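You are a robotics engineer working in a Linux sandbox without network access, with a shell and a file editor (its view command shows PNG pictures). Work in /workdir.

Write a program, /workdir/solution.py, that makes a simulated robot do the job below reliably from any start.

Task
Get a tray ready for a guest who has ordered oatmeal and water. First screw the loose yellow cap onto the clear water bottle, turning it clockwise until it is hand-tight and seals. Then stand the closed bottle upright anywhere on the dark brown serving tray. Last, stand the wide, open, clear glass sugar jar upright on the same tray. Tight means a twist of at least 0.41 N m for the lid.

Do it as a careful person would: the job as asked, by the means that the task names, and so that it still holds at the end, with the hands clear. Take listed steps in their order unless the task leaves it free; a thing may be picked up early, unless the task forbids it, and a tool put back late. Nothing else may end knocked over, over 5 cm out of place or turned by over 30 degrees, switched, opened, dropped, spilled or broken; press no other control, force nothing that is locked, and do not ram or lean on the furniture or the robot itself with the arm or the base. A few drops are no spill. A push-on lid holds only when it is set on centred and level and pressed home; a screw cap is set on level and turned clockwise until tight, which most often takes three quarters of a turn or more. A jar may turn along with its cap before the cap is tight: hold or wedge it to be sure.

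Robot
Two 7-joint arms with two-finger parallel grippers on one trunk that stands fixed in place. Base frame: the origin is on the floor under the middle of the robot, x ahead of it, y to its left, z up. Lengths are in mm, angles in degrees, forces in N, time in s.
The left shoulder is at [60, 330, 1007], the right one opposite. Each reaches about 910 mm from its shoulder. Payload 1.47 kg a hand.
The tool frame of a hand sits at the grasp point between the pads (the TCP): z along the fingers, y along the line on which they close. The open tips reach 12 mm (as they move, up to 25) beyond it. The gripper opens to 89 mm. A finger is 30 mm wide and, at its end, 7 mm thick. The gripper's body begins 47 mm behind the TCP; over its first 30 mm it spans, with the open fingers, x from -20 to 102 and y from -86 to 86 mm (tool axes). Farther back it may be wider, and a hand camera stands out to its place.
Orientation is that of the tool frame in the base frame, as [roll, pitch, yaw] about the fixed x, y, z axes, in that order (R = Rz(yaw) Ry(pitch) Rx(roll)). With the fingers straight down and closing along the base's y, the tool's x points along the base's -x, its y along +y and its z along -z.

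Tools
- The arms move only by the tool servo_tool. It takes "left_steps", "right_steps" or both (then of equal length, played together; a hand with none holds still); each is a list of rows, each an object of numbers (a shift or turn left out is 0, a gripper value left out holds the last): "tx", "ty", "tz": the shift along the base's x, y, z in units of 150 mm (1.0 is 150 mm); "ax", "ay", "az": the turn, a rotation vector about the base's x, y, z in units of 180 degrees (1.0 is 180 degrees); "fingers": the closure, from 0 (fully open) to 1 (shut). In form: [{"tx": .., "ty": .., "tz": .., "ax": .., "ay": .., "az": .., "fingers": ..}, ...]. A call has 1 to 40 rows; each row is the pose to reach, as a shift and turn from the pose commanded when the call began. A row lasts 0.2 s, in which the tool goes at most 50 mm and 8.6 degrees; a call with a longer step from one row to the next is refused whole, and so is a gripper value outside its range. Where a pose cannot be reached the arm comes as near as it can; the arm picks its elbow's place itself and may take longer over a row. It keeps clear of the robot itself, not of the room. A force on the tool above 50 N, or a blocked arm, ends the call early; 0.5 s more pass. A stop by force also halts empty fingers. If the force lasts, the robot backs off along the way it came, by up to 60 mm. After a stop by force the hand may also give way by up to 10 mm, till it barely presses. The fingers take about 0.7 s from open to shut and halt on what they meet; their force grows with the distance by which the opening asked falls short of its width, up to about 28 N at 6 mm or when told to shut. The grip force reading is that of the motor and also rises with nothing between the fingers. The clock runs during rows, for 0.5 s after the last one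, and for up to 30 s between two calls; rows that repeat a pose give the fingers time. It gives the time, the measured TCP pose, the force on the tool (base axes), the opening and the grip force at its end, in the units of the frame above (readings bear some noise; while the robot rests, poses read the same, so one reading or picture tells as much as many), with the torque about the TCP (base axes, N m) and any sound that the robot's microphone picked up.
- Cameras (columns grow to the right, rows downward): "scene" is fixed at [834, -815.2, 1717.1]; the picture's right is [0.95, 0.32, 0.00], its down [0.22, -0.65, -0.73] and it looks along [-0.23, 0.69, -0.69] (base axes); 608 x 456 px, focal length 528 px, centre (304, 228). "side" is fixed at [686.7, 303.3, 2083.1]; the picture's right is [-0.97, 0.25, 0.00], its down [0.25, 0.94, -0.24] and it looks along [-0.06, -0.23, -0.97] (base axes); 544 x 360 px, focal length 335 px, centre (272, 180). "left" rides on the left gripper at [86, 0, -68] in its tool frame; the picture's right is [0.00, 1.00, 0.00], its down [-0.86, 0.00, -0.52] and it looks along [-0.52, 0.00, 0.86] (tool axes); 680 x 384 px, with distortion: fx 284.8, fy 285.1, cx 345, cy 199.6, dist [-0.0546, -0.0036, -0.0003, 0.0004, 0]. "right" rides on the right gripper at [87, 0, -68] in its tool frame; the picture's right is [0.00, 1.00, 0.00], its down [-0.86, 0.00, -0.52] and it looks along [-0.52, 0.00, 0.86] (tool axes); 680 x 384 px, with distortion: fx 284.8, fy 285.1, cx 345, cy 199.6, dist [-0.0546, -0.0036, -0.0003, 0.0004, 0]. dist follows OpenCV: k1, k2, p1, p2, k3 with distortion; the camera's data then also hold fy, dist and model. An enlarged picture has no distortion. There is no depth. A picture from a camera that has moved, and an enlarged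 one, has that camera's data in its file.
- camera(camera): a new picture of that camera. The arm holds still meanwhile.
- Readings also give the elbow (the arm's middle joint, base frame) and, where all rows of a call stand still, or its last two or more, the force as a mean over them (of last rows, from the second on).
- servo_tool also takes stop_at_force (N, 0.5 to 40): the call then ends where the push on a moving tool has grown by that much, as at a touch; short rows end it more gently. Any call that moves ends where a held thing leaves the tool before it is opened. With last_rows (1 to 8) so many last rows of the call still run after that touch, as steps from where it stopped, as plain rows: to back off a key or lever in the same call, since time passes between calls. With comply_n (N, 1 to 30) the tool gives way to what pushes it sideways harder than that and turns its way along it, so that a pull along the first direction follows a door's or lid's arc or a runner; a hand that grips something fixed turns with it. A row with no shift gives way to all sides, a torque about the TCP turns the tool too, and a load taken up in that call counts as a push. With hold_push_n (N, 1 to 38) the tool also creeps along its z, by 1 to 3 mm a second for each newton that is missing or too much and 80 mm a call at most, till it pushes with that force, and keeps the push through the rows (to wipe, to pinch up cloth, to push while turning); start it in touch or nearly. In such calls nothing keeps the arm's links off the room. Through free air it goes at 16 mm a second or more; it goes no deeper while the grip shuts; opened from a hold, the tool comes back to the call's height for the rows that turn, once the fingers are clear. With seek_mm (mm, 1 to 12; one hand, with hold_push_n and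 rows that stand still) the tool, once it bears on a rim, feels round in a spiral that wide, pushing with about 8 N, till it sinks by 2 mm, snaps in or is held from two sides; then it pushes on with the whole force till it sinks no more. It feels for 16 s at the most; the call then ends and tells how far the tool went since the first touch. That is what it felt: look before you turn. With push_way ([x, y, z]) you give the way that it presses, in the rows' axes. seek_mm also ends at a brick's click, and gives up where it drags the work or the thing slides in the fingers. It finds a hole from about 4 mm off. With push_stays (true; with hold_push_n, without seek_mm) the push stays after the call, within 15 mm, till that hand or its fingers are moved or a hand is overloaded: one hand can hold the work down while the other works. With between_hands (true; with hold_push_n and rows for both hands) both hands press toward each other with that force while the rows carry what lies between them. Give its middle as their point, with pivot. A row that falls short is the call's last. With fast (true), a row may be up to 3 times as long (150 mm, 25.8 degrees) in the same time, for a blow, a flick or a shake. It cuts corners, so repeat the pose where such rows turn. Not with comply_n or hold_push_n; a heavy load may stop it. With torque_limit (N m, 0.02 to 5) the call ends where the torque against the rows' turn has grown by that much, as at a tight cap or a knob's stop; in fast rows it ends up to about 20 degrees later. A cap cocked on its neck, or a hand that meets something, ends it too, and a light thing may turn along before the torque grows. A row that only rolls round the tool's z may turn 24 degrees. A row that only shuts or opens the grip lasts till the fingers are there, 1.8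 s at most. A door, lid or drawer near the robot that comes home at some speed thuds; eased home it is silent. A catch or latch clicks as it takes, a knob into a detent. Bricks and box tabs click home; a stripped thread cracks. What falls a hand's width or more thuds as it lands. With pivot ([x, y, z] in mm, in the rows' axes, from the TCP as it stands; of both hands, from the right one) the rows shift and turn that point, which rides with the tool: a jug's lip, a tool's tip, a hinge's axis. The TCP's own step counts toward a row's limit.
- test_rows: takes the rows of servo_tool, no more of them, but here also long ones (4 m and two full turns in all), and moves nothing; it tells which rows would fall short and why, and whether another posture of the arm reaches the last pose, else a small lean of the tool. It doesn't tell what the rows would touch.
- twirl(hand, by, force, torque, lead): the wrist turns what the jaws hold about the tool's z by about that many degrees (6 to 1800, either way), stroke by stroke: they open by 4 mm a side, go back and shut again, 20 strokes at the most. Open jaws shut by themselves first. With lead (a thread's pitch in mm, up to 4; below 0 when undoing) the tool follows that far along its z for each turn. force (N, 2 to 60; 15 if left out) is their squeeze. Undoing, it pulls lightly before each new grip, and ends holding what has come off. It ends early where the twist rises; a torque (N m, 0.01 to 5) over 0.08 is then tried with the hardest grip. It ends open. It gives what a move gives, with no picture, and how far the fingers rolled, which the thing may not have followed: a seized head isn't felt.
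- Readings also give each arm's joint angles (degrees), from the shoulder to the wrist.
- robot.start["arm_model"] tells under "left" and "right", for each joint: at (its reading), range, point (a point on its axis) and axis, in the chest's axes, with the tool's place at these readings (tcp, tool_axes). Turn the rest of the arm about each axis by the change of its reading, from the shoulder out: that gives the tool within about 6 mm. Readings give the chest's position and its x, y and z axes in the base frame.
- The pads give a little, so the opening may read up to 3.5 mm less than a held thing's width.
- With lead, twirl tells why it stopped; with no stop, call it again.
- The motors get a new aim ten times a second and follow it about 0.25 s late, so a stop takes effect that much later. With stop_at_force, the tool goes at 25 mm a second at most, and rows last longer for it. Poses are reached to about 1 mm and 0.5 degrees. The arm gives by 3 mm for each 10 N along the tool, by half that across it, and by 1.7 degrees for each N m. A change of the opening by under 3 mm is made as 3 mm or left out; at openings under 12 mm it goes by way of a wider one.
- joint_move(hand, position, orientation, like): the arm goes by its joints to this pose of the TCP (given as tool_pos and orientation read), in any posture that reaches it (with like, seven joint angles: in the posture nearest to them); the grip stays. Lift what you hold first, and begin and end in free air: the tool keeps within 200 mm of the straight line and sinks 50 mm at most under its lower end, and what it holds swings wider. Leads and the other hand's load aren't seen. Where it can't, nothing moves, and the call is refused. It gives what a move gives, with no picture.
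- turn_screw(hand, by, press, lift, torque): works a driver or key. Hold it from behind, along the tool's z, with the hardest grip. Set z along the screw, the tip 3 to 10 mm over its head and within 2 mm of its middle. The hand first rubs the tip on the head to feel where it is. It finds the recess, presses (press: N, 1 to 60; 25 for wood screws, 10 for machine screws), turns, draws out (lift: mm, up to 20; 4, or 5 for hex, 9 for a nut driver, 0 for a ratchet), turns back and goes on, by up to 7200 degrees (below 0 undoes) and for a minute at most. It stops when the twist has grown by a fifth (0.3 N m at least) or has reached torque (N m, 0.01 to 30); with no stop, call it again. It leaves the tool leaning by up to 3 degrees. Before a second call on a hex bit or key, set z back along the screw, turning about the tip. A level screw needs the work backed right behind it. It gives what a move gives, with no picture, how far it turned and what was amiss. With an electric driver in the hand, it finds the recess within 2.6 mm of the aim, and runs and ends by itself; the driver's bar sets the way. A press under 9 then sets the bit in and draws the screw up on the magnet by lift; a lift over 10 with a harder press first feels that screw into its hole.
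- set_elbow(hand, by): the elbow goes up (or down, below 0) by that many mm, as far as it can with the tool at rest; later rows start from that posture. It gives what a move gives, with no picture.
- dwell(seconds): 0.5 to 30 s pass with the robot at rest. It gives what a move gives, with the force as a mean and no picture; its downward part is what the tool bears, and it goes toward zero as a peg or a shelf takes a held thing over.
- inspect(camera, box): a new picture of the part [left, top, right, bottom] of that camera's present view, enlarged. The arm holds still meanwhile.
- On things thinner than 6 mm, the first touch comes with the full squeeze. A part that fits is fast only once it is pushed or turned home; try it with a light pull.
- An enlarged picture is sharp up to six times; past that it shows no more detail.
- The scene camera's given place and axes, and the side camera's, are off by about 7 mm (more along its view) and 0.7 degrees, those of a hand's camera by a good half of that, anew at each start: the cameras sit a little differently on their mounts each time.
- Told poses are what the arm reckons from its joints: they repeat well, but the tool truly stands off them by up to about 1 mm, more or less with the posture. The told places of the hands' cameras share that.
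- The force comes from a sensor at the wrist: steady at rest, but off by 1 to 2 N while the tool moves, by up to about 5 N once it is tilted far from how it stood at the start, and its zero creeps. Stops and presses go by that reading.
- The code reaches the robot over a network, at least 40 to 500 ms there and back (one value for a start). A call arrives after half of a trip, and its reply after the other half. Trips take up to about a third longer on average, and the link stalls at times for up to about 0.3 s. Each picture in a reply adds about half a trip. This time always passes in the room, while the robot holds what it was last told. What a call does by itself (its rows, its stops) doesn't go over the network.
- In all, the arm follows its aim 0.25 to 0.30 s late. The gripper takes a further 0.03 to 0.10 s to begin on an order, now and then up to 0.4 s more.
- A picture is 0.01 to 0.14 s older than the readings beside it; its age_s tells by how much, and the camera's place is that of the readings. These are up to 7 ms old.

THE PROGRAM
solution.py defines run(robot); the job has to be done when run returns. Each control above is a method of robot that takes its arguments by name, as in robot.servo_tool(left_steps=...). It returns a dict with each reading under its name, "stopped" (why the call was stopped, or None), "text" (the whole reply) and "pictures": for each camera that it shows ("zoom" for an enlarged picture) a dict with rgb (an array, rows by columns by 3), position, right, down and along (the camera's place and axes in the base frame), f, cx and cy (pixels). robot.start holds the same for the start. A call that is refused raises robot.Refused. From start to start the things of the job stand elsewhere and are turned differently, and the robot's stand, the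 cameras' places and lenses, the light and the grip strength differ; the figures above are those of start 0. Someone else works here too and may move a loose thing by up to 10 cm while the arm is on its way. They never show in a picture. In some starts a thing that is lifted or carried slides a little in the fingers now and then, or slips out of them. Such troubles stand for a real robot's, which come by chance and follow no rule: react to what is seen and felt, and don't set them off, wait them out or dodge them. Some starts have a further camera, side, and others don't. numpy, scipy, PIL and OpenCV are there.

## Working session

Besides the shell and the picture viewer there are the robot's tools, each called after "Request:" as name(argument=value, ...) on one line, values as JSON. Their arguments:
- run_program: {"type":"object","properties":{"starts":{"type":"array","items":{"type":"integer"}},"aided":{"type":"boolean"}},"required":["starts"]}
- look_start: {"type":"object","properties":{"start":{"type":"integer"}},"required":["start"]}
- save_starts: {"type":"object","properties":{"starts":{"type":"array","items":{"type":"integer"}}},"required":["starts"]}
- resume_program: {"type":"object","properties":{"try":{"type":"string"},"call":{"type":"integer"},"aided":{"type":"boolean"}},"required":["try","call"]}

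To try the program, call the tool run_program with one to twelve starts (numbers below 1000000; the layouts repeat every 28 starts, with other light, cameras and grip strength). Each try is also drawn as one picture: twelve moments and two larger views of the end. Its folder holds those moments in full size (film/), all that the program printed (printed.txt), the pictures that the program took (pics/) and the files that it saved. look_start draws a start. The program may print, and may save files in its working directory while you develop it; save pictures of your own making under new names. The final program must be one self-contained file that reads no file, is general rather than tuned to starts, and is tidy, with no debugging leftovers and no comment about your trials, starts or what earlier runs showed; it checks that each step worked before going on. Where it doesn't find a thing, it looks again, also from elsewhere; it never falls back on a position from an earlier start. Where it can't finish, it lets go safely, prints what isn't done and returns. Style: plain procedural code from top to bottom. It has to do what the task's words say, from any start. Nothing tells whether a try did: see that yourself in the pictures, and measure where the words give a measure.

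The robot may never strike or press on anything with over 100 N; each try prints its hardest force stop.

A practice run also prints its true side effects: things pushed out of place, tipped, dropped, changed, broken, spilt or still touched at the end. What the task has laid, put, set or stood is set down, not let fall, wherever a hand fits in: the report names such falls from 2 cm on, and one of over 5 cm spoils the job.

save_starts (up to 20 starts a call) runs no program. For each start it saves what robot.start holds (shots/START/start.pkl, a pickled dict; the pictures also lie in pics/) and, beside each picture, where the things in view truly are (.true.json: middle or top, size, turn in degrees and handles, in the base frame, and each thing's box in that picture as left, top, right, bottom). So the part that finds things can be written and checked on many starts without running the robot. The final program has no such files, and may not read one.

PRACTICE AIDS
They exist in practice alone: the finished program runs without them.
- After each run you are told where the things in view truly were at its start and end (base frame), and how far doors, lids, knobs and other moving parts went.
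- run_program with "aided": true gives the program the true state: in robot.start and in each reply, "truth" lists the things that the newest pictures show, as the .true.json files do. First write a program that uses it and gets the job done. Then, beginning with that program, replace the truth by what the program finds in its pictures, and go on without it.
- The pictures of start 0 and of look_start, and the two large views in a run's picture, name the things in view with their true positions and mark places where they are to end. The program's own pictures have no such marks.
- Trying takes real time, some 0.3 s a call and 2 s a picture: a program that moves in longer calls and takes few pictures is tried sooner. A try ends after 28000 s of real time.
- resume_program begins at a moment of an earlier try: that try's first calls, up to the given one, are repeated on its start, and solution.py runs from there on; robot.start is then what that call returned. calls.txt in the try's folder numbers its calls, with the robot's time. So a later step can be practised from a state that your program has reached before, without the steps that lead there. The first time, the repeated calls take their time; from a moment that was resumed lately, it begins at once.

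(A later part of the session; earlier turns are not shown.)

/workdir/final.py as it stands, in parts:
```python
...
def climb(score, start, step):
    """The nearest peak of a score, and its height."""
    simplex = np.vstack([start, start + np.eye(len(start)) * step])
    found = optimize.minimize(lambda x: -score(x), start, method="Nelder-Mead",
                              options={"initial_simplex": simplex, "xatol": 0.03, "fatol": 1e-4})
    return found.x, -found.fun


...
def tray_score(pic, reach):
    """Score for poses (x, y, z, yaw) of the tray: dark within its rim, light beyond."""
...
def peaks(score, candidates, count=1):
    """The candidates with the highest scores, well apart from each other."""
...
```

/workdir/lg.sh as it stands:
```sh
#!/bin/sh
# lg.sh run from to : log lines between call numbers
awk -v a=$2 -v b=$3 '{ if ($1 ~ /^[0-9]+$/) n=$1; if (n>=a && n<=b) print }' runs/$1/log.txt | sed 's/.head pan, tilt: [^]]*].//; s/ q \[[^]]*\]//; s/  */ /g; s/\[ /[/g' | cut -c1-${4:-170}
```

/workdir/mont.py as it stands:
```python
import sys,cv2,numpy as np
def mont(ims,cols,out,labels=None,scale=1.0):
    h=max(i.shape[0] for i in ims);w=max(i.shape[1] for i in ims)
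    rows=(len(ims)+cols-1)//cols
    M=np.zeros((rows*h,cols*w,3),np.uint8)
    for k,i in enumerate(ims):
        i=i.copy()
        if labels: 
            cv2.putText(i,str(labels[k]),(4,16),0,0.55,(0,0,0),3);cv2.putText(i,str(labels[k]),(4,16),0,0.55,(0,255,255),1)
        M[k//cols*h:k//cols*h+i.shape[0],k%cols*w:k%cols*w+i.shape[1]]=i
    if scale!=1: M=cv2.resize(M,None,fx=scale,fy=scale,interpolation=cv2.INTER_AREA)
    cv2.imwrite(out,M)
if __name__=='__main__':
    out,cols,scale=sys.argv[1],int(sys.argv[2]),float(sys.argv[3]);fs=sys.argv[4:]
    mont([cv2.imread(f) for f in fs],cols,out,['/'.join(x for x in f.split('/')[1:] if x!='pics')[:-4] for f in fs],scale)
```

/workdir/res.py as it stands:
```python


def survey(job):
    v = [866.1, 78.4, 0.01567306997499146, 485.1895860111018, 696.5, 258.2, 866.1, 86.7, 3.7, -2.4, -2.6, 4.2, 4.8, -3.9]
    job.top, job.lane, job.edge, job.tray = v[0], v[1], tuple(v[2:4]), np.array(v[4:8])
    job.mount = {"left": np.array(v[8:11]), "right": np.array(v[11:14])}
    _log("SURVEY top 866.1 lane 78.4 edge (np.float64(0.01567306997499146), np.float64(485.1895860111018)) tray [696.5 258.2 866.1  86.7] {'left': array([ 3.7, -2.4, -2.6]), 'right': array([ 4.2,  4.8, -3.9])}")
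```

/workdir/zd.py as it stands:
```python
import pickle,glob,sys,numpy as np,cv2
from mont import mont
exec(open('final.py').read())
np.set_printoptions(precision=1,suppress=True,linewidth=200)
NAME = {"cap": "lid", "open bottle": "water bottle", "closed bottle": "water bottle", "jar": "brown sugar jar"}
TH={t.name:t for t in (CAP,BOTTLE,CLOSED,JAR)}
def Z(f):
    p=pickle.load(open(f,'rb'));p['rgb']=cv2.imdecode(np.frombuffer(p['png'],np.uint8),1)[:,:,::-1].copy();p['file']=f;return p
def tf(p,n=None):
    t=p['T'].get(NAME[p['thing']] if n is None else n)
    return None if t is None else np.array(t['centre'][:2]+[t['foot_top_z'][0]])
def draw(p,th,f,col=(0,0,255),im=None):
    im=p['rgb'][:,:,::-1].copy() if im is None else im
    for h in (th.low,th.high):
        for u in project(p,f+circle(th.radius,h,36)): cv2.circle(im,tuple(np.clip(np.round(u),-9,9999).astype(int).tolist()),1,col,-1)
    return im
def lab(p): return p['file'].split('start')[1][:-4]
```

```bash
cd /workdir && grep SURVEY runs/019_start11/log.txt | cut -c1-150; grep "TRUE lid" runs/019_start11/log.txt; ./lg.sh 019_start11 36 80 150 | grep SEE; cat runs/019_start11/printed.txt; cat > t1.py <<'E'
from zd import *
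import glob
fs=sorted(glob.glob('runs/019_start11/w0[3-9]*.pkl'))
print(fs)
ims=[Z(f)['rgb'][:,:,::-1] for f in fs[:4]]
cv2.imwrite('v.png',np.vstack([np.hstack(ims[:2]),np.hstack(ims[2:4])]))
E
python3 t1.py
```

```text
SURVEY top 863.8 lane 76.8 edge (np.float64(0.040160642570281124), np.float64(485.1807228915663)) tray [683.  259.7 863.8   3.7] {'left': array([2. , 
      TRUE lid [555. -69. 858.   0.] yaw 178.0
      TRUE lid [554. -69. 890.   0.] yaw 178.0
      TRUE lid [ 550. -193.  888.    0.] yaw 166.0
      TRUE lid [ 552. -222.  856.   83.] yaw 149.0
      TRUE lid [ 544. -172.  855.   90.] yaw -79.0
      TRUE lid [ 543. -166.  852.   90.] yaw -79.0
37 SEE search right open bottle ok q 0.60 [718.3 16.5 863.8] exp [0.6 -1.1 0. ] err [-2.7 0.5 5.8]
40 SEE search right cap NONE q 0.35 [540.5 -165.3 863.8] exp [4.5 0.3 0. ] err [-2.5 0.7 11.8]
41 SEE search right cap NONE q 0.35 [540.5 -165.3 863.8] exp [-9.5 -5.7 0. ] err [-2.5 0.7 11.8]
42 SEE search right cap NONE q 0.11 [744.2 4.4 863.8] exp [2.2 0. 0. ] err [201.2 170.4 11.8]
45 SEE search right cap NONE q 0.27 [534.7 -167.5 863.8] exp [0.3 -1.9 0. ] err [-8.3 -1.5 11.8]
46 SEE search right cap NONE q 0.27 [544.5 -165. 863.8] exp [-5.9 2.6 0. ] err [1.5 1. 11.8]
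47 SEE search right cap NONE q 0.10 [738.8 -14.4 863.8] exp [-1.5 -0.8 0. ] err [195.8 151.6 11.8]
50 SEE search right cap NONE q 0.29 [535.7 -165.1 863.8] exp [-11.9 -3.5 0. ] err [-7.3 0.9 11.8]
51 SEE search right cap NONE q 0.29 [535.7 -165.1 863.8] exp [0.1 6.5 0. ] err [-7.3 0.9 11.8]
52 SEE search right cap NONE q 0.12 [672.1 -449.4 863.8] exp [0.6 -1.8 0. ] err [129.1 -283.4 11.8]
55 SEE search right cap NONE q 0.10 [813.8 35.5 863.8] exp [1. 13.1 0. ] err [270.8 201.5 11.8]
56 SEE search right cap NONE q 0.16 [841.8 19.9 863.8] exp [13. -6.5 0. ] err [298.8 185.9 11.8]
57 SEE search right cap NONE q 0.08 [710.2 51.5 863.8] exp [-0.6 -0.9 0. ] err [167.2 217.5 11.8]
60 SEE search right cap NONE q 0.31 [535. -163.5 863.8] exp [-0.1 0.1 0. ] err [-8. 2.5 11.8]
61 SEE search right cap NONE q 0.31 [535.1 -163.6 863.8] exp [-14. -6. 0.] err [-7.9 2.4 11.8]
62 SEE search right cap NONE q 0.30 [548.3 -160.6 863.8] exp [-2.9 13. 0. ] err [5.3 5.4 11.8]
Not done: screw the cap onto the bottle, stand the bottle on the tray, stand the jar on the tray. Reason: the cap is not to be seen standing on the counter.
['runs/019_start11/w036.pkl', 'runs/019_start11/w039.pkl', 'runs/019_start11/w044.pkl', 'runs/019_start11/w049.pkl', 'runs/019_start11/w054.pkl', 'runs/019_start11/w059.pkl']
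```

View /workdir/v.png

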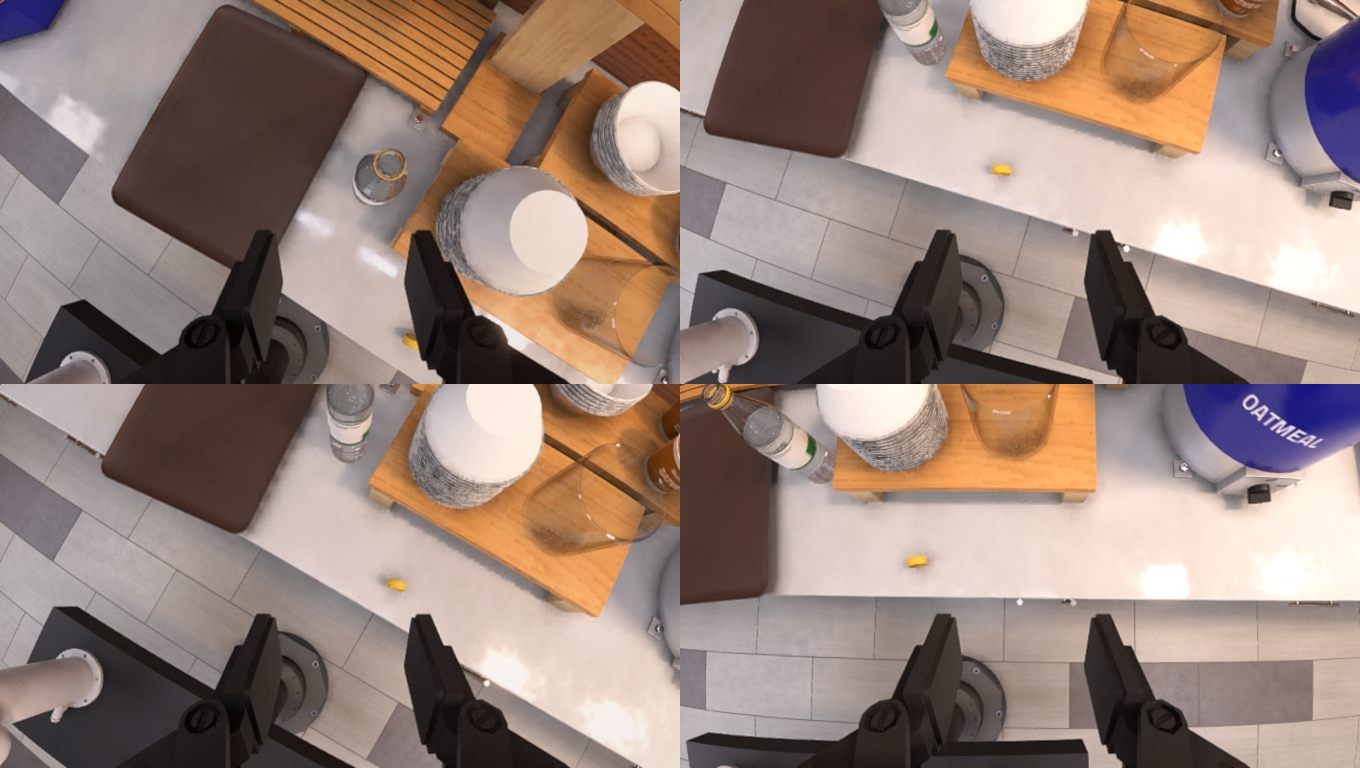

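```bash
cd /workdir && grep SURVEY runs/019_start17/log.txt | cut -c1-150; ./lg.sh 019_start17 58 90 190 | grep -v "go_above" | cut -c1-190; echo ...; ./lg.sh 019_start17 155 232 170 | grep -v "go_above\|SEE grasp\|release"
```

```text
SURVEY top 879.6 lane 85.3 edge (np.float64(-0.008856570938355325), np.float64(505.3456856897749)) tray [697.1 365.6 879.6  42.3] {'left': array([ 0.1
58 t83 fetch_cap/grasp/move R [572.8 -44.1 980.4] F [0. 0. 0.2] Mz 0.0 w 54.0 0.1 
60 SEE grasp right cap ok q 0.56 [579.7 -39.4 879.6] exp [-0.9 0.4 0. ] err [-7.3 -1.4 6.6]
61 t88 fetch_cap/grasp/move R [579.9 -39.2 909. ] F [0.1 0.1 0.2] Mz 0.0 w 54.0 0.1 
62 t91 grasp/lower/move R [580.1 -38.5 895. ] F [0.1 -0.1 0. ] Mz 0.0 w 54.0 0.1 
63 t93 fetch_cap/grasp/set_opening R [580.3 -39.6 896.7] F [1.2 0.3 2.7] Mz 0.01 w 31.2 28.0 
 TRUE lid [587. -38. 876. 0.] yaw -179.0
64 t94 carry/rise/move R [579.8 -39.7 899.4] F [0.2 -0.2 0.2] Mz 0.01 w 31.2 27.4 
 TRUE lid [587. -38. 1008. 0.] yaw -179.0
65 t101 fetch_cap/carry/move R [579.7 -39.2 1031.7] F [0. 0.1 -0.3] Mz -0.01 w 31.2 27.9 
 TRUE lid [586. -39. 1127. 0.] yaw -179.0
66 t106 fetch_cap/carry/move R [579. -40.1 1150.6] F [-0.2 0.3 0.2] Mz -0.01 w 31.2 27.7 ['right hand out of reach, approached as far as the arm can: row 26 (row 26: the arm is stretched; sh
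 TRUE lid [588. -141. 1140. 1.] yaw 171.0
67 t112 fetch_cap/carry/move R [580.7 -140.5 1159.3] F [0. 0.3 0.1] Mz 0.0 w 31.2 28.0 
 TRUE lid [590. -245. 1143. 0.] yaw 160.0
68 t117 fetch_cap/carry/move R [583.9 -243.2 1157.7] F [0.1 0.3 0. ] Mz -0.01 w 31.2 28.0 
 TRUE lid [591. -347. 1144. 0.] yaw 149.0
69 t122 fetch_cap/carry/move R [584.9 -343.7 1159. ] F [0. 0.2 0. ] Mz 0.0 w 31.2 28.2 
 TRUE lid [591. -450. 1144. 0.] yaw 138.0
70 t128 fetch_cap/carry/move R [585.9 -445.9 1158.8] F [0.2 0.2 0. ] Mz -0.01 w 31.2 27.8 
73 SEE search left open bottle ok q 0.58 [597.2 -204.9 879.6] exp [-1.3 -0.9 0. ] err [-1.8 1.1 6.6]
74 t133 take/grasp/set_opening L [510.1 -129.8 1244.6] F [0.3 0. 0. ] Mz -0.01 w 88.5 0.0 
75 t136 take/grasp/move L [490.1 -97.8 1134.7] F [-0.1 -0.1 0.2] Mz 0.03 w 88.5 0.0 
77 SEE grasp left open bottle ok q 0.46 [595.4 -202. 879.6] exp [-1.7 2.9 0. ] err [-3.6 4. 6.6]
78 t138 take/grasp/move L [529.8 -137.2 1072.3] F [0. -0.1 0.2] Mz 0.0 w 88.5 0.0 
80 SEE grasp left open bottle ok q 0.36 [594.7 -201.3 879.6] exp [-0.8 0.7 0. ] err [-4.3 4.7 6.6]
81 t141 take/grasp/move L [561.6 -168.3 1026. ] F [0. 0. 0.2] Mz 0.0 w 88.5 0.1 
83 SEE grasp left open bottle NONE q 0.25 [596.7 -203.3 879.6] exp [2. -2. 0.] err [-2.3 2.7 6.6]
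84 t144 take/grasp/move L [486.7 -94.2 1135.3] F [0. -0.2 0. ] Mz 0.0 w 88.5 0.1 
88 SEE search left open bottle ok q 0.57 [596.9 -204.8 879.6] exp [-1.6 -0.8 0. ] err [-2.1 1.2 6.6]
89 t149 take/grasp/set_opening L [507.5 -130.1 1244.8] F [0.1 -0.2 0.3] Mz 0.0 w 88.5 0.0 
90 t151 take/grasp/move L [488.6 -97.3 1134.4] F [0. -0.5 0.1] Mz 0.02 w 88.5 0.0 
...
156 t220 take/grasp/move L [562.6 -169. 1025.9] F [0.1 -0.1 0. ] Mz -0.02 w 88.5 0.0 
159 t223 take/grasp/move L [488.4 -95.7 1134.6] F [0.1 -0.2 -0.1] Mz -0.01 w 88.5 0.1 
163 SEE search left open bottle ok q 0.58 [597.3 -204.8 879.6] exp [0.8 -0.8 0. ] err [-1.7 1.2 6.6]
164 t229 take/grasp/set_opening L [507.6 -129.8 1244.4] F [0. 0. -0.2] Mz -0.01 w 88.5 0.1 
165 t231 take/grasp/move L [488.8 -97.6 1134.1] F [0.1 -0.1 0. ] Mz -0.02 w 88.5 0.1 
168 t234 take/grasp/move L [530.6 -137.6 1073.2] F [0.1 -0.2 0.2] Mz 0.0 w 88.5 0.1 
171 t237 take/grasp/move L [562.2 -169.4 1026.3] F [0.1 -0.1 -0.2] Mz -0.02 w 88.5 0.1 
174 t241 take/grasp/move L [591.7 -199.9 979.4] F [0.1 -0.3 -0.1] Mz -0.01 w 88.5 0.1 
175 t243 take/grasp/set_opening L [591.3 -200.2 979.8] F [1. 1.4 0.3] Mz 0.0 w 61.2 27.2 
 TRUE lid [598. -253. 1128. 0.] yaw 159.0
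176 t246 close_bottle/screw_on/move R [591.6 -251.5 1143. ] F [0. 0.2 -0.1] Mz -0.01 w 31.2 27.4 
 TRUE lid [599. -203. 1126. 0.] yaw 164.0
177 t248 screw_on/seat_cap/move R [592.3 -201.5 1141.3] F [0. -0.2 0. ] Mz 0.01 w 31.2 27.5 
179 SEE seat_cap right open bottle ok q 0.28 [593.8 -206.8 879.6] exp [1.2 -5.2 0. ] err [-5.2 0.2 6.6]
180 SEE seat_cap right cap ok q 0.69 [599.8 -202.8 1122. ] exp [7.2 -1.2 5.4] err [0.8 0.2 -4. ]
 TRUE lid [592. -206. 1099. 0.] yaw 164.0
181 t251 screw_on/seat_cap/move R [585.5 -205.1 1114.2] F [0.1 0. 0. ] Mz -0.01 w 31.2 27.5 
 TRUE lid [594. -206. 1086. 0.] yaw 164.0
182 t255 seat_cap/lower/move R [586.7 -205.3 1100.6] F [-0.2 0.1 0.7] Mz -0.01 w 31.2 28.2 ['stopped in row 18 (right hand): TOUCH']
 TRUE lid [655. -59. 873. 175.] yaw -5.0
183 t256 screw_on/seat_cap/set_opening R [586.7 -205.3 1100.6] F [0.1 0.2 0. ] Mz -0.01 w 45.9 0.0 ['heard: thud']
 TRUE lid [656. -59. 873. 180.] yaw -11.0
184 t258 screw_on/seat_cap/move R [593.8 -207.1 1111.8] F [0. 0. -0.2] Mz -0.01 w 45.9 0.1 
185 t261 close_bottle/screw_on/tighten R [593.7 -207. 1111.9] F [0. 0.1 -0.2] Mz -0.02 w 0.0 22.3 ['fingers rolled: 0.0', 'strokes: 0', 'stopped: the jaws are shut, and h
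186 t262 screw_on/tighten/set_opening R [593.7 -207. 1111.9] F [0.1 0.2 -0.2] Mz -0.02 w 0.0 22.2 
187 t264 close_bottle/screw_on R [593.7 -207. 1111.9] F [0.1 0.1 -0.2] Mz -0.02 w 0.0 22.0 ['fingers rolled: 0.0', 'strokes: 0', 'stopped: the jaws are shut, and hold not
188 t266 close_bottle/screw_on/set_opening R [593.7 -207. 1111.9] F [0.2 0. -0.2] Mz -0.02 w 0.0 22.5 
189 t267 close_bottle/set_opening R [593.7 -207. 1111.9] F [0.2 0.2 -0.2] Mz -0.02 w 54.0 0.1 
190 t270 close_bottle/rise/move R [593.7 -207.6 1151.7] F [0.1 0. -0.1] Mz -0.01 w 54.0 0.0 
200 SEE search right open bottle ok q 0.61 [599.8 -206.9 879.6] exp [0.6 -1.2 0. ] err [0.8 0.1 6.6]
203 SEE search right cap ok q 0.71 [659.8 -58.8 879.6] exp [0.7 0.2 0. ] err [3.8 0.2 6.6]
204 t294 fetch_cap/grasp/set_opening R [503.3 -206.7 1244.5] F [0.3 0.1 -0.3] Mz 0.01 w 54.0 0.0 
205 t300 fetch_cap/grasp/move R [633.1 -70.8 1155.4] F [0. -0.3 -0.3] Mz 0.0 w 54.0 0.0 
208 t302 fetch_cap/grasp/move R [634. -67.8 1055.8] F [0.1 0. -0.1] Mz -0.01 w 54.0 0.1 
211 t306 fetch_cap/grasp/move R [642.3 -64.1 979.9] F [0.1 0. 0. ] Mz 0.0 w 54.0 0.1 
214 t310 fetch_cap/grasp/move R [650.9 -59.4 910.1] F [0.4 0.2 0.1] Mz 0.0 w 54.0 0.1 
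215 t314 grasp/lower/move R [650.6 -59.7 895.9] F [0.1 0.2 -0.1] Mz -0.01 w 54.0 0.0 
216 t316 fetch_cap/grasp/set_opening R [650.7 -59.7 897. ] F [0.7 0.5 1.6] Mz 0.0 w 31.2 27.5 
 TRUE lid [657. -59. 876. 180.] yaw -11.0
217 t317 carry/rise/move R [651.3 -59.9 900.1] F [0.1 0.3 -0.5] Mz -0.01 w 31.2 28.3 
 TRUE lid [655. -59. 1011. 180.] yaw -11.0
218 t323 fetch_cap/carry/move R [649.9 -59.1 1032.3] F [0. 0.2 -0.4] Mz -0.01 w 31.2 28.1 
 TRUE lid [654. -61. 1044. 180.] yaw -12.0
219 t326 fetch_cap/carry/move R [648.9 -61. 1065.6] F [0.2 0. -0.5] Mz 0.0 w 31.2 28.2 ['right hand out of reach, approached as far as the arm can: row 9 (row 9: the arm 
 TRUE lid [614. -60. 1107. 180.] yaw -10.0
220 t330 fetch_cap/carry/move R [608.5 -60.6 1128.7] F [0.2 0.1 -0.4] Mz -0.02 w 31.2 28.3 ['right hand out of reach, approached as far as the arm can: row 17 (row 17: th
 TRUE lid [595. -189. 1137. 180.] yaw -21.0
221 t336 fetch_cap/carry/move R [589.7 -189.2 1158.4] F [0.1 0.2 -0.3] Mz -0.01 w 31.2 28.2 
 TRUE lid [593. -319. 1138. 180.] yaw -34.0
222 t343 fetch_cap/carry/move R [588.2 -317.7 1159.2] F [0.2 0. -0.4] Mz -0.02 w 31.2 27.7 
 TRUE lid [590. -449. 1136. 180.] yaw -49.0
223 t349 fetch_cap/carry/move R [586.2 -446.7 1157.9] F [0.2 0.1 -0.2] Mz -0.01 w 31.2 28.3 
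 TRUE lid [586. -451. 1137. 180.] yaw -96.0
224 t353 fetch_cap/turn_over/move R [586.3 -446.4 1158.2] F [0.1 0.1 -0.1] Mz -0.01 w 31.2 27.3 
 TRUE lid [587. -451. 877. 180.] yaw -96.0
225 t364 turn_over/lower/move R [586.4 -446.9 896.8] F [0.1 -0.1 0.6] Mz -0.01 w 31.2 27.9 ['stopped in row 40 (right hand): TOUCH']
226 t366 fetch_cap/turn_over/set_opening R [586.4 -446.9 896.8] F [-0.1 0. -0.1] Mz -0.01 w 42.3 0.0 
227 t367 turn_over/rise/move R [586.5 -446.9 903.5] F [0. 0. -0.3] Mz -0.01 w 42.3 0.0 
228 t372 fetch_cap/turn_over/move R [586.7 -458.9 917.8] F [-0.2 0.3 -0.5] Mz -0.06 w 42.3 0.0 
229 t374 fetch_cap/turn_over/move R [586.8 -459.1 905.6] F [-0.2 0.3 -0.3] Mz -0.05 w 42.3 0.0 
 TRUE lid [587. -451. 873. 180.] yaw -96.0
230 t376 fetch_cap/turn_over/set_opening R [586.9 -459.2 905.7] F [-0.2 0.3 -0.3] Mz -0.05 w 30.9 27.9 
 TRUE lid [587. -451. 887. 180.] yaw -96.0
231 t377 turn_over/rise/move R [586.4 -458.9 920.3] F [-0.2 0.2 -0.7] Mz -0.05 w 30.9 28.1 
 TRUE lid [587. -453. 897. 90.] yaw -180.0
232 t383 fetch_cap/turn_over/move R [586.7 -427.2 920.4] F [0.2 0.2 -0.1] Mz -0.01 w 30.9 28.0 
 TRUE lid [588. -454. 877. 90.] yaw -179.0
```

```bash
cd /workdir && cat > t2.py <<'E'
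import re,glob,numpy as np
for r in sorted(glob.glob('runs/01[589]_*')):
    L=open(r+'/log.txt').read().split('\n')
    num=lambda s:[float(x) for x in re.findall(r'-?\d+\.?\d*',s)]
    for i,l in enumerate(L):
        if 'SEE seat_cap right cap ok' in l and 'ok' in L[i-1]:
            br=re.findall(r'\[[^]]*\]',l); cap=num(br[0]); ce=num(br[2])
            br=re.findall(r'\[[^]]*\]',L[i-1]); ring=num(br[0]); re_=num(br[2])
            j=i
            while 'seat_cap/move' not in L[j]: j-=1
            z0=num(re.findall(r'\[[^]]*\]',L[j])[0])[2]
            j=i
            while 'seat_cap/lower' not in L[j]: j+=1
            z1=num(re.findall(r'\[[^]]*\]',L[j])[0])[2]
            k=j+1
            while 'TRUE' in L[k]: k+=1
            print(r[5:],'ring q',L[i-1].split(' q ')[1][:4],'err',re_,'cap err',ce,'hang %.1f'%(z0-cap[2]),'sunk %.1f'%(ring[2]+213-(z1-z0+cap[2])),'tcp over neck %.1f'%(z1-ring[2]-213),L[k].split()[2])
E
python3 t2.py; cat > t3.py <<'E'
from zd import *
import re,time
def fit(pic,y,x0,mode):
    poses = np.mgrid[-150:151:15, -240:241:15, 0:1, -30:150:6].reshape(4, -1).T + np.r_[x0,y,865, 0]
    tray = peaks(tray_score(pic, 15), poses)[0]
    if mode==0:
        for score in (tray_score(pic, 6), tray_score(pic, 2)):
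            tray, quality = climb(lambda x: score(x)[0], tray, 4.0)
    else:
        for step in (5,2):
            tray = peaks(tray_score(pic, step+1), tray + np.mgrid[-5:6,-5:6,-5:6,-5:6].reshape(4,-1).T*[step,step,step,step/4])[0]
        score=tray_score(pic,2)
        tray, quality = climb(lambda x: score(x)[0], tray, 1.0)
    return tray,quality
for r in sorted(glob.glob('runs/01[0-9]_*')):
    try: p=Z(r+'/w006.pkl')
    except Exception: continue
    t=p['T'].get('serving tray')
    if t is None or p['hand']!='left': continue
    tr=np.array(t['centre'][:2]+[t['foot_top_z'][0],t['yaw']])
    out=[]
    for m in (0,1):
        t0=time.time();f,q=fit(p,330,p['tool'][0][0]+80,m); e=f-tr; e[3]=(e[3]+90)%180-90
        out+=[e,round(q,2),round(time.time()-t0,1)]
    print(r[5:],*out)
E
python3 t3.py
```

```text
015_start0 ring q 0.45 err [-0.1, 0.7, 0.0] cap err [2.6, 0.4, -3.3] hang 29.9 sunk 4.2 tcp over neck 25.7 close_bottle/screw_on/seat_cap
015_start0 ring q 0.47 err [-0.6, -0.3, 0.0] cap err [2.5, 0.1, -3.5] hang 29.9 sunk 3.6 tcp over neck 26.3 close_bottle/screw_on/seat_cap
015_start0 ring q 0.49 err [1.1, -0.1, 0.0] cap err [2.2, 0.3, -2.9] hang 29.4 sunk 3.4 tcp over neck 26.0 close_bottle/screw_on/seat_cap
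015_start0 ring q 0.50 err [0.7, -0.4, 0.0] cap err [1.7, -0.1, -2.4] hang 28.2 sunk 2.3 tcp over neck 25.9 close_bottle/screw_on/seat_cap
015_start0 ring q 0.49 err [0.1, -0.3, 0.0] cap err [3.0, 0.1, -2.9] hang 29.6 sunk 3.7 tcp over neck 25.9 close_bottle/screw_on/seat_cap
015_start1 ring q 0.42 err [0.5, 0.7, -0.4] cap err [1.4, 0.2, -2.4] hang 26.6 sunk 9.3 tcp over neck 17.3 close_bottle/screw_on/seat_cap
015_start19 ring q 0.49 err [0.4, 0.3, -0.1] cap err [0.9, -0.3, -4.5] hang 29.8 sunk 10.7 tcp over neck 19.1 close_bottle/screw_on/seat_cap
015_start2 ring q 0.45 err [0.1, 0.6, -1.1] cap err [-0.6, -0.1, -3.7] hang 29.2 sunk 9.3 tcp over neck 19.9 close_bottle/screw_on/seat_cap
015_start25 ring q 0.45 err [1.5, -0.5, 0.2] cap err [0.5, -0.1, -1.8] hang 25.5 sunk 2.2 tcp over neck 23.3 close_bottle/screw_on/seat_cap
015_start3 ring q 0.46 err [0.3, 0.5, 0.9] cap err [-0.1, 0.7, -1.2] hang 27.8 sunk 2.5 tcp over neck 25.3 close_bottle/screw_on/seat_cap
018_start0 ring q 0.48 err [0.3, -0.3, -0.2] cap err [1.2, -0.2, -4.2] hang 30.4 sunk 10.7 tcp over neck 19.7 screw_on/seat_cap/set_opening
019_start10 ring q 0.52 err [1.6, 0.1, 0.9] cap err [-1.6, 0.6, -0.7] hang 11.3 sunk 1.4 tcp over neck 9.9 close_bottle/screw_on/seat_cap
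019_start14 ring q 0.46 err [1.7, -0.5, -0.2] cap err [0.6, -1.2, -2.9] hang 26.4 sunk 2.8 tcp over neck 23.6 close_bottle/screw_on/seat_cap
019_start17 ring q 0.28 err [-5.2, 0.2, 6.6] cap err [0.8, 0.2, -4.0] hang 19.3 sunk 11.3 tcp over neck 8.0 screw_on/seat_cap/set_opening
019_start18 ring q 0.45 err [2.0, -0.8, -0.5] cap err [4.0, -0.6, -5.8] hang 30.9 sunk 4.5 tcp over neck 26.4 close_bottle/screw_on/seat_cap
019_start20 ring q 0.50 err [1.1, 0.5, -0.4] cap err [0.7, -0.4, -3.2] hang 28.9 sunk 9.8 tcp over neck 19.1 screw_on/seat_cap/set_opening
019_start6 ring q 0.42 err [1.2, -0.3, -0.1] cap err [0.1, 0.0, -2.0] hang 24.3 sunk 1.7 tcp over neck 22.6 close_bottle/screw_on/seat_cap
019_start7 ring q 0.44 err [1.3, 0.7, -0.8] cap err [2.5, 0.6, -4.6] hang 28.4 sunk 10.9 tcp over neck 17.5 screw_on/seat_cap/set_opening
019_start8 ring q 0.47 err [-0.0, -0.1, -0.7] cap err [0.2, 0.3, -3.8] hang 29.4 sunk 9.9 tcp over neck 19.5 screw_on/seat_cap/set_opening
019_start9 ring q 0.47 err [1.9, -1.3, -1.4] cap err [0.5, 0.1, -3.6] hang 28.6 sunk 3.0 tcp over neck 25.6 close_bottle/screw_on/seat_cap
012_start0 [ 4.5 -1.   0.9 -0.4] 0.59 0.2 [ 4.5 -1.   1.  -0.3] 0.59 0.3
012_start25 [ 4.  -2.  -0.3  0.1] 0.59 0.1 [ 4.  -1.9 -0.4  0.1] 0.59 0.3
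015_start0 [ 4.5 -0.9  0.9 -0.4] 0.59 0.1 [ 4.5 -0.9  0.9 -0.3] 0.59 0.3
015_start1 [ 2.3  1.  -0.6 -0.2] 0.69 0.1 [ 2.2  1.  -0.5 -0.2] 0.69 0.3
015_start2 [ 2.9  3.   0.8 -0. ] 0.66 0.2 [ 3.   3.   0.7 -0.1] 0.66 0.3
015_start25 [ 3.9 -2.1 -0.   0. ] 0.59 0.2 [ 3.9 -2.1 -0.3  0.1] 0.59 0.3
015_start3 [ 3.8  1.3  0.5 -0.1] 0.63 0.2 [ 3.8  1.2  0.7 -0.1] 0.63 0.3
016_start0 [ 6.4  2.6  7.3 -0.5] 0.39 0.1 [ 4.5 -1.3  0.3 -0.3] 0.61 0.3
019_start10 [-1.3  0.6  0.7 -0.4] 0.73 0.2 [-1.2  0.6  0.9 -0.4] 0.73 0.3
019_start11 [ 2.1  5.7  6.  -0.3] 0.39 0.2 [ 0.   1.9 -1.3 -0.2] 0.46 0.3
019_start14 [2.2 3.  1.4 0.2] 0.69 0.1 [2.1 3.  1.5 0.2] 0.69 0.3
019_start15 [ 7.6  9.7 20.2  0.3] 0.47 0.2 [1.9 1.5 0.6 0.2] 0.58 0.3
019_start16 [ 7.  -2.   8.3 -0.4] 0.38 0.2 [ 4.2  0.   1.1 -0.4] 0.61 0.3
019_start17 [-0.3  0.6  0.3 -0.6] 0.71 0.2 [-0.3  0.5  0.2 -0.6] 0.72 0.3
019_start18 [ 4.6  2.4 11.3 -0.4] 0.47 0.2 [ 1.7  1.9  1.8 -0.2] 0.58 0.3
019_start20 [-3.6  0.7 -1.9 -0.3] 0.77 0.2 [-3.7  0.6 -1.7 -0.3] 0.77 0.3
019_start6 [ 0.2 -0.2 -0.6  0.3] 0.68 0.2 [ 0.  -0.2 -0.5  0.3] 0.68 0.3
019_start7 [ 2.9  0.9 -0.4  0.1] 0.65 0.2 [ 2.8  0.8 -0.3  0.1] 0.65 0.3
019_start8 [ 4.8  2.1 -1.4  0.4] 0.53 0.2 [ 4.7  2.2 -1.3  0.4] 0.53 0.3
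019_start9 [ 4.2  1.6 -0.1  0. ] 0.71 0.2 [ 4.2  1.9  0.1 -0. ] 0.71 0.3
```

```bash
cd /workdir && ./lg.sh 019_start17 232 330 150 | grep "turn_over\|TRUE lid" | head -70 | sed 's/fetch_cap.//; s/Mz [^ ]*//'
```

```text
232 t383 turn_over/move R [586.7 -427.2 920.4] F [0.2 0.2 -0.1]  w 30.9 28.0 
 TRUE lid [588. -454. 877. 90.] yaw -179.0
233 t388 turn_over/lower/move R [586.9 -427.5 901.2] F [0.6 0.3 0.1]  w 30.9 28.3 ['stopped in row 20 (right hand): TOUCH']
234 t390 turn_over/set_opening R [586.9 -427.5 901.2] F [0.2 0.2 -0.1]  w 41.7 0.1 
235 t391 turn_over/rise/move R [586.8 -426.7 907.3] F [0.2 0.1 -0.2]  w 41.7 0.1 
236 t397 turn_over/move R [586.8 -464.7 918.7] F [0. 0.1 -0.1]  w 41.7 0.1 
237 t399 turn_over/move R [586.8 -465. 905.9] F [-0.3 0.2 -0.3]  w 41.7 0.1 
 TRUE lid [587. -471. 873. 180.] yaw -124.0
238 t401 turn_over/set_opening R [586.8 -464.6 906.5] F [0.1 0.3 1.4]  w 0.0 22.3 
239 t403 turn_over/rise/move R [586.1 -464.8 920.5] F [-0.3 0.2 -0.4]  w 0.0 22.5 
240 t409 turn_over/move R [586.9 -435.1 925. ] F [0.2 0. -0.2]  w 0.0 22.7 
241 t411 turn_over/set_opening R [587. -435.1 925. ] F [0.2 0.1 -0.3]  w 54.0 0.0 
242 t413 turn_over/rise/move R [586.9 -435.1 985.3] F [0.2 0.3 -0.4]  w 54.0 0.0 
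 TRUE lid [587. -471. 876. 180.] yaw -124.0
 TRUE lid [587. -470. 906. 180.] yaw -124.0
 TRUE lid [592. -450. 906. 180.] yaw -121.0
 TRUE lid [588. -452. 906. 180.] yaw -169.0
266 t455 turn_over/move R [586.9 -447.2 929.5] F [0.2 -0.1 -0.4]  w 31.2 27.9 
 TRUE lid [588. -452. 873. 180.] yaw -169.0
267 t459 turn_over/lower/move R [587.5 -447.1 897.1] F [0. -0.1 0.3]  w 31.2 27.8 ['stopped in row 17 (right hand): TOUCH']
268 t460 turn_over/set_opening R [587.5 -447.2 897.1] F [0.2 0.1 -0.1]  w 42.3 0.1 
269 t462 turn_over/rise/move R [587.4 -447.1 902.8] F [0.1 0. -0.3]  w 42.3 0.0 
270 t466 turn_over/move R [586.2 -459.3 918.5] F [-0.2 0.2 -0.5]  w 42.3 0.1 
271 t469 turn_over/move R [586.3 -459. 906.2] F [-0.2 0.1 -0.3]  w 42.3 0.2 
272 t471 turn_over/set_opening R [586.3 -459. 906.2] F [-0.1 0.1 -0.2]  w 30.9 27.5 
 TRUE lid [587. -452. 887. 180.] yaw -168.0
273 t472 turn_over/rise/move R [586.6 -458.9 920.1] F [0. 0.2 -0.4]  w 30.9 27.9 
 TRUE lid [587. -453. 896. 90.] yaw -180.0
274 t478 turn_over/move R [586.6 -426.8 920.5] F [0.4 0.1 -0.3]  w 30.9 27.7 
 TRUE lid [587. -453. 877. 90.] yaw -180.0
275 t483 turn_over/lower/move R [586.6 -426.5 901.2] F [0.3 0.1 0.3]  w 30.9 27.7 ['stopped in row 20 (right hand): TOUCH']
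 TRUE lid [588. -476. 873. 180.] yaw -173.0
276 t485 turn_over/set_opening R [586.5 -426.5 901.2] F [0.5 0.1 -0.1]  w 41.7 0.1 
277 t486 turn_over/rise/move R [586.6 -426.5 907.5] F [0.6 0.2 -0.3]  w 41.7 0.1 
278 t492 turn_over/move R [586.8 -464.6 918.1] F [-0.1 0.3 -0.3]  w 41.7 0.0 
279 t494 turn_over/move R [586.4 -464.1 906.5] F [0. 0.1 -0.2]  w 41.7 0.1 
280 t496 turn_over/set_opening R [586.3 -464. 906.3] F [-0.2 0.1 -0.3]  w 0.0 18.4 
281 t498 turn_over/rise/move R [587. -464.4 920.5] F [-0.1 0.1 -0.5]  w 0.0 18.0 
282 t504 turn_over/move R [586.4 -435.1 925.3] F [0.3 0. -0.2]  w 0.0 18.4 
283 t506 turn_over/set_opening R [586.4 -435. 925.3] F [0.3 0.1 -0.2]  w 53.7 0.1 
284 t508 turn_over/rise/move R [586.3 -434.8 985.3] F [0.4 0.1 -0.4]  w 53.7 0.1 
 TRUE lid [588. -475. 905. 180.] yaw -173.0
 TRUE lid [591. -449. 906. 179.] yaw -170.0
 TRUE lid [587. -451. 906. 180.] yaw 143.0
308 t549 turn_over/move R [586.8 -446.7 929.9] F [0.2 -0.1 -0.5]  w 31.5 27.7 
 TRUE lid [588. -451. 873. 180.] yaw 143.0
309 t553 turn_over/lower/move R [587. -446.8 897. ] F [0.1 -0.1 0.2]  w 31.5 27.6 ['stopped in row 17 (right hand): TOUCH']
310 t555 turn_over/set_opening R [587. -446.8 897. ] F [-0.1 0. -0.4]  w 42.3 0.1 
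311 t556 turn_over/rise/move R [586.9 -447. 902.8] F [0.1 -0.1 -0.4]  w 42.3 0.1 
312 t561 turn_over/move R [586.2 -459.1 918.4] F [0. 0.1 -0.3]  w 42.3 0.0 
313 t563 turn_over/move R [586.2 -459.2 906.5] F [-0.3 0.1 -0.3]  w 42.3 0.0 
314 t565 turn_over/set_opening R [586.1 -459.2 906.4] F [-0.3 0.1 -0.2]  w 30.9 28.3 
 TRUE lid [587. -451. 887. 180.] yaw 143.0
315 t566 turn_over/rise/move R [586.6 -459.9 920.9] F [-0.2 0.2 -0.4]  w 30.9 27.6 
 TRUE lid [588. -454. 890. 90.] yaw -179.0
316 t572 turn_over/move R [586.6 -426.8 919.5] F [0.3 0.1 -0.2]  w 30.9 28.0 
 TRUE lid [588. -453. 872. 90.] yaw -179.0
317 t577 turn_over/lower/move R [586.8 -426.6 901. ] F [0.3 0.1 0.5]  w 30.9 27.7 ['stopped in row 20 (right hand): TOUCH']
318 t578 turn_over/set_opening R [586.8 -426.6 901. ] F [0.1 0.2 0. ]  w 41.7 0.1 
319 t580 turn_over/rise/move R [586.7 -426.9 906.6] F [0.2 0. -0.2]  w 41.7 0.0 
320 t586 turn_over/move R [586.8 -464.5 919.4] F [0. 0.4 -0.2]  w 41.7 0.0 
321 t588 turn_over/move R [586.2 -464.2 906.3] F [-0.2 0.2 -0.2]  w 41.7 0.0 
 TRUE lid [592. -471. 873. 180.] yaw 163.0
322 t590 turn_over/set_opening R [586.2 -464.3 906.3] F [-0.2 0.1 -0.3]  w 0.0 21.9 
323 t592 turn_over/rise/move R [586.6 -464.5 920.3] F [-0.3 0.1 -0.2]  w 0.0 21.3 
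324 t598 turn_over/move R [586.3 -435.9 925.5] F [0.3 0.4 -0.1]  w 0.0 21.5 
325 t600 turn_over/set_opening R [586.2 -435.8 925.5] F [0.3 0.2 -0.1]  w 54.0 0.2 
326 t602 turn_over/rise/move R [586.5 -435.2 985.3] F [0.3 0.2 -0.2]  w 54.0 0.0 
```

```bash
cd /workdir && cat > t1.py <<'E'
from zd import *
import glob
fs=['runs/019_start11/z%03d.pkl'%i for i in (13,40,45,50,60)]+['runs/019_start17/z203.pkl']
ims=[cv2.resize(Z(f)['rgb'][:,:,::-1],(400,400)) for f in fs]
print([Z(f)['rgb'].shape for f in fs])
cv2.imwrite('v.png',np.vstack([np.hstack(ims[:3]),np.hstack(ims[3:6])]))
E
python3 t1.py
```

```text
[(385, 680, 3), (385, 680, 3), (385, 680, 3), (385, 680, 3), (385, 680, 3), (385, 680, 3)]
```

View /workdir/v.png

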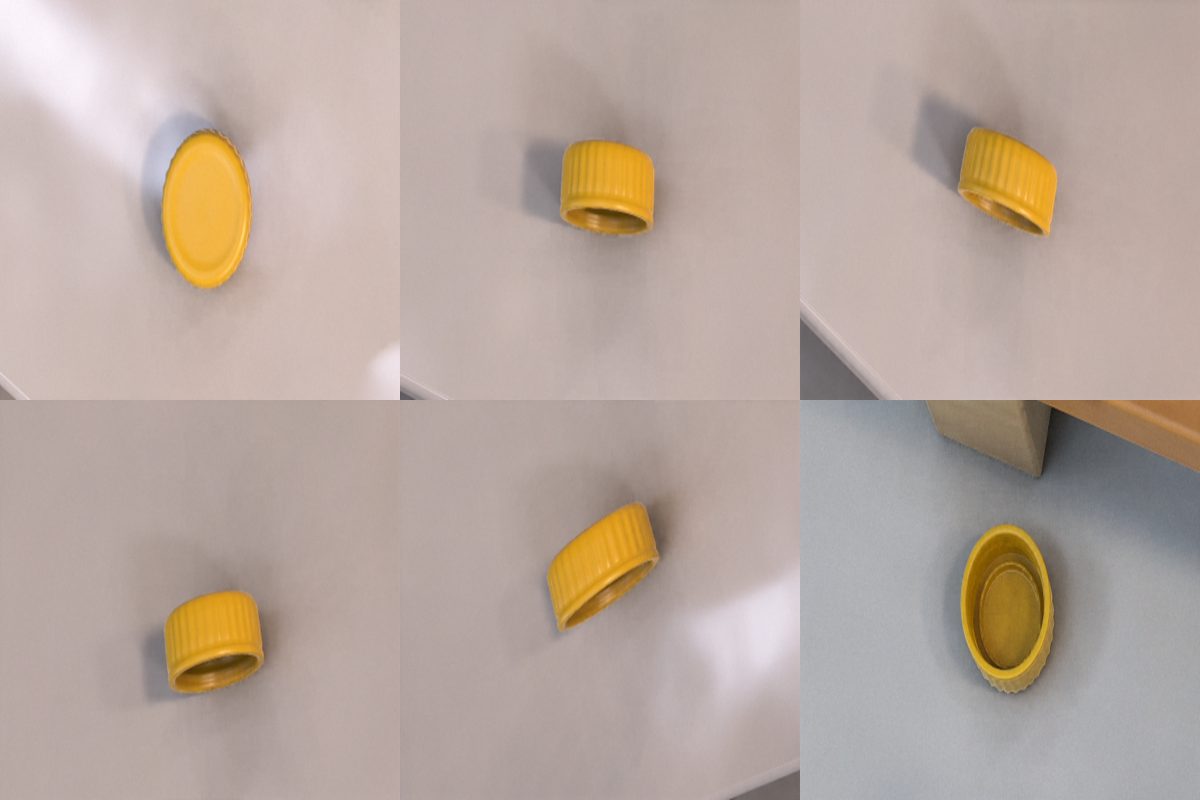

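```bash
cd /workdir && cat > t4.py <<'E'
import glob,json,numpy as np,pickle
for s in range(28):
    T={}
    for f in glob.glob(f'shots/{s}/pics/*.true.json')+glob.glob(f'shots/{s}/*.true.json'):
        d=json.load(open(f)); d=d if isinstance(d,list) else d.get('things',d)
        for t in d: T[t['name']]=t
    g=lambda n: T[n]['centre'][:2] if n in T else None
    b,c=g('water bottle'),g('lid')
    print(s,'bottle',b,'cap',c,'tray',g('serving tray'),T['serving tray']['yaw'],'jar',g('brown sugar jar'), 'd %.0f'%np.hypot(b[0]-c[0],b[1]-c[1]) if b and c else '', 'RIGHT' if b and c and b[1]<c[1] else '')
m=pickle.load(open('shots/0/start.pkl','rb'))['arm_model']['right']
print([j['range'] for j in m['joints']] if 'joints' in m else m.keys())
E
python3 t4.py; grep -c "held thing left" runs/01[5-9]*/log.txt | grep -v ":0"; grep -h "held thing left" runs/01[0-9]*/log.txt | cut -c1-70
```

```text
0 bottle [677.0, -16.0] cap [556.0, -116.0] tray [692.0, 259.0] 87.0 jar [736.0, -426.0] d 157 
1 bottle [545.0, -179.0] cap None tray [668.0, 264.0] -91.0 jar [773.0, -391.0]  
2 bottle [699.0, 89.0] cap [589.0, -34.0] tray [640.0, 425.0] 87.0 jar [772.0, -345.0] d 165 
3 bottle [674.0, -61.0] cap [536.0, -165.0] tray [692.0, 275.0] 82.0 jar [665.0, -495.0] d 173 
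4 bottle [731.0, -69.0] cap None tray [741.0, 361.0] -79.0 jar [697.0, -487.0]  
5 bottle [687.0, 12.0] cap [590.0, -75.0] tray [697.0, 374.0] -10.0 jar [824.0, -325.0] d 130 
6 bottle [516.0, -160.0] cap [527.0, -83.0] tray [620.0, 419.0] -109.0 jar [714.0, -356.0] d 78 RIGHT
7 bottle [554.0, 10.0] cap None tray [630.0, 348.0] 87.0 jar [785.0, -400.0]  
8 bottle [611.0, -79.0] cap [565.0, -144.0] tray [698.0, 269.0] -10.0 jar [724.0, -437.0] d 80 
9 bottle [730.0, -16.0] cap [565.0, -126.0] tray [610.0, 326.0] -113.0 jar [761.0, -401.0] d 198 
10 bottle [698.0, 29.0] cap [546.0, -82.0] tray [648.0, 369.0] -93.0 jar [717.0, -363.0] d 188 
11 bottle [721.0, 16.0] cap [555.0, -69.0] tray [681.0, 254.0] -176.0 jar [739.0, -330.0] d 186 
12 bottle [533.0, -214.0] cap [527.0, -119.0] tray [644.0, 235.0] -98.0 jar [673.0, -445.0] d 95 RIGHT
13 bottle [626.0, 102.0] cap [598.0, -65.0] tray [657.0, 457.0] 16.0 jar [767.0, -291.0] d 169 
14 bottle [755.0, 96.0] cap None tray [671.0, 460.0] -69.0 jar [812.0, -323.0]  
15 bottle [685.0, -17.0] cap None tray [641.0, 297.0] 1.0 jar [757.0, -362.0]  
16 bottle [580.0, 43.0] cap [527.0, -74.0] tray [659.0, 424.0] -46.0 jar [688.0, -396.0] d 128 
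17 bottle [562.0, 52.0] cap None tray [695.0, 365.0] 43.0 jar [783.0, -353.0]  
18 bottle [615.0, 76.0] cap None tray [650.0, 403.0] 168.0 jar [674.0, -346.0]  
19 bottle [721.0, 154.0] cap [542.0, -26.0] tray [590.0, 499.0] 105.0 jar [727.0, -308.0] d 254 
20 bottle [591.0, 9.0] cap None tray [690.0, 354.0] -164.0 jar [708.0, -364.0]  
21 bottle [593.0, 143.0] cap [579.0, -69.0] tray [677.0, 426.0] -86.0 jar [804.0, -368.0] d 212 
22 bottle [636.0, -46.0] cap [545.0, -139.0] tray [663.0, 236.0] -93.0 jar [700.0, -464.0] d 130 
23 bottle [597.0, 69.0] cap None tray [550.0, 491.0] 100.0 jar [754.0, -263.0]  
24 bottle [664.0, 62.0] cap [555.0, -27.0] tray [606.0, 420.0] -10.0 jar [737.0, -312.0] d 141 
25 bottle [659.0, -258.0] cap None tray [714.0, 423.0] 101.0 jar [889.0, -425.0]  
26 bottle [516.0, -210.0] cap [542.0, -137.0] tray [695.0, 261.0] -35.0 jar [738.0, -457.0] d 77 RIGHT
27 bottle [586.0, 77.0] cap [581.0, -2.0] tray [640.0, 438.0] -166.0 jar [807.0, -258.0] d 79 
dict_keys(['at', 'range', 'point', 'axis', 'slides', 'tcp', 'tool_axes'])
runs/015_start0/log.txt:1
runs/015_start19/log.txt:2
runs/015_start25/log.txt:1
runs/016_start0/log.txt:1
runs/018_start0/log.txt:1
runs/019_start11/log.txt:1
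runs/019_start17/log.txt:3
29 t37 close_bottle/carry/move R [ 549.  -194.5  911.2] F [ 0.1  0.3 -
140 t225 bring/carry/move L [670.4 365.9 982.9] F [-1.1  0.1  2.6] Mz 
94 t113 close_bottle/move R [ 561.5 -438.5 1139.5] F [-0.2  0.1  0.2] 
93 t135 close_bottle/screw_on/move R [ 555.7 -189.  1067.3] F [ 0.  -0
46 t57 close_bottle/carry/move R [ 550.1 -129.6  904.5] F [ 0.1  0.2 -
76 t108 close_bottle/carry/move R [ 558.  -280.4  905.2] F [-0.3  0.2 
75 t103 close_bottle/carry/move R [ 655.5 -250.1  920.1] F [-0.2  0.1 
115 t358 fetch_cap/turn_over/move R [ 581.8 -437.7  910.9] F [1.5 0.8 
24 t195 fetch_cap/carry/move R [ 539.6 -373.2  914.7] F [-0.1  0.2 -0.
30 t47 fetch_cap/carry/move R [ 545.5 -223.2  914.2] F [0.8 0.1 1.1] M
392 t737 fetch_cap/turn_over/move R [ 586.9 -446.8  929.5] F [0.2 0.  
440 t847 fetch_cap/turn_over/set_opening R [ 587.4 -459.3  909. ] F [0
592 t1174 fetch_cap/carry/move R [ 595.  -470.3  923.2] F [0.2 0.2 0.4
```

```bash
cd /workdir && python3 -c "
import pickle
m=pickle.load(open('shots/0/start.pkl','rb'))['arm_model']['right'];print(m['range'])"; grep -E "^(14|24|33|34) " runs/019_start11/log.txt | sed 's/F.*q//'; grep -E "^(224|229|232) " runs/019_start17/log.txt | sed 's/F.*q//'; cat ed.py; cat mkres.py
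```

```text
[[-175.0, 175.0], [-116.0, 118.0], [-175.0, 175.0], [-3.0, 181.0], [-175.0, 175.0], [-95.0, 178.0], [-175.0, 175.0]]
14 t14 fetch_cap/grasp/set_opening R [ 551.4  -99.5 1228.9]  [ 25 -10   0 100   0  56   0] 
24 t30 fetch_cap/grasp/move R [550.4 -68.8 893.9]  [  35   21   -8  103    3   57 -152] 
33 t54 set_down/release/move R [ 516.6 -229.6 1164.2]  [  25  -13  -10  103   -3   75 -148] 
34 t58 close_bottle/search/go_above R [ 516.2 -229.6 1229.2]  [ 12 -25   0 112   0  58   0] 
224 t353 fetch_cap/turn_over/move R [ 586.3 -446.4 1158.2]  [   1   18  -18   62    6  100 -106] 
229 t374 fetch_cap/turn_over/move R [ 586.8 -459.1  905.6]  [ -30   44   -7   78   51  103 -136] 
232 t383 fetch_cap/turn_over/move R [ 586.7 -427.2  920.4]  [ 19  16 -21 110 -27  58 -76] 
import glob
def sub(old,new,count=1):
    hits=[f for f in glob.glob('/workdir/src/*.py') if old in open(f).read()]
    assert len(hits)==1,(hits,old)
    s=open(hits[0]).read();assert count!=1 or s.count(old)==1,(s.count(old),old)
    open(hits[0],'w').write(s.replace(old,new))
def fn(name,new):
    """replace top-level function"""
    import re
    hits=[f for f in glob.glob('/workdir/src/*.py') if re.search(r'^def %s\('%name,open(f).read(),re.M)]
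    assert len(hits)==1,(hits,name)
    s=open(hits[0]).read();a=re.search(r'^def %s\('%name,s,re.M).start()
    m=re.search(r'\n\n\n(?=\S)',s[a:]);b=len(s) if m is None else a+m.start()+1
    new=new.strip('\n')
    s=s[:a]+new+'\n'+s[b:] if new else (s[:a]+s[b+2:] if m else s[:a].rstrip('\n')+'\n')
    open(hits[0],'w').write(s)
import sys,re
l=[l for l in open('runs/%s/log.txt'%sys.argv[1]) if l.startswith('SURVEY')][0]
v=[float(x) for x in re.findall(r'-?\d+\.\d*',l.replace('np.float64',''))]
open('res.py','w').write('''

def survey(job):
    v = %r
    job.top, job.lane, job.edge, job.tray = v[0], v[1], tuple(v[2:4]), np.array(v[4:8])
    job.mount = {"left": np.array(v[8:11]), "right": np.array(v[11:14])}
    _log(%r)
'''%(v,l.strip()))
```

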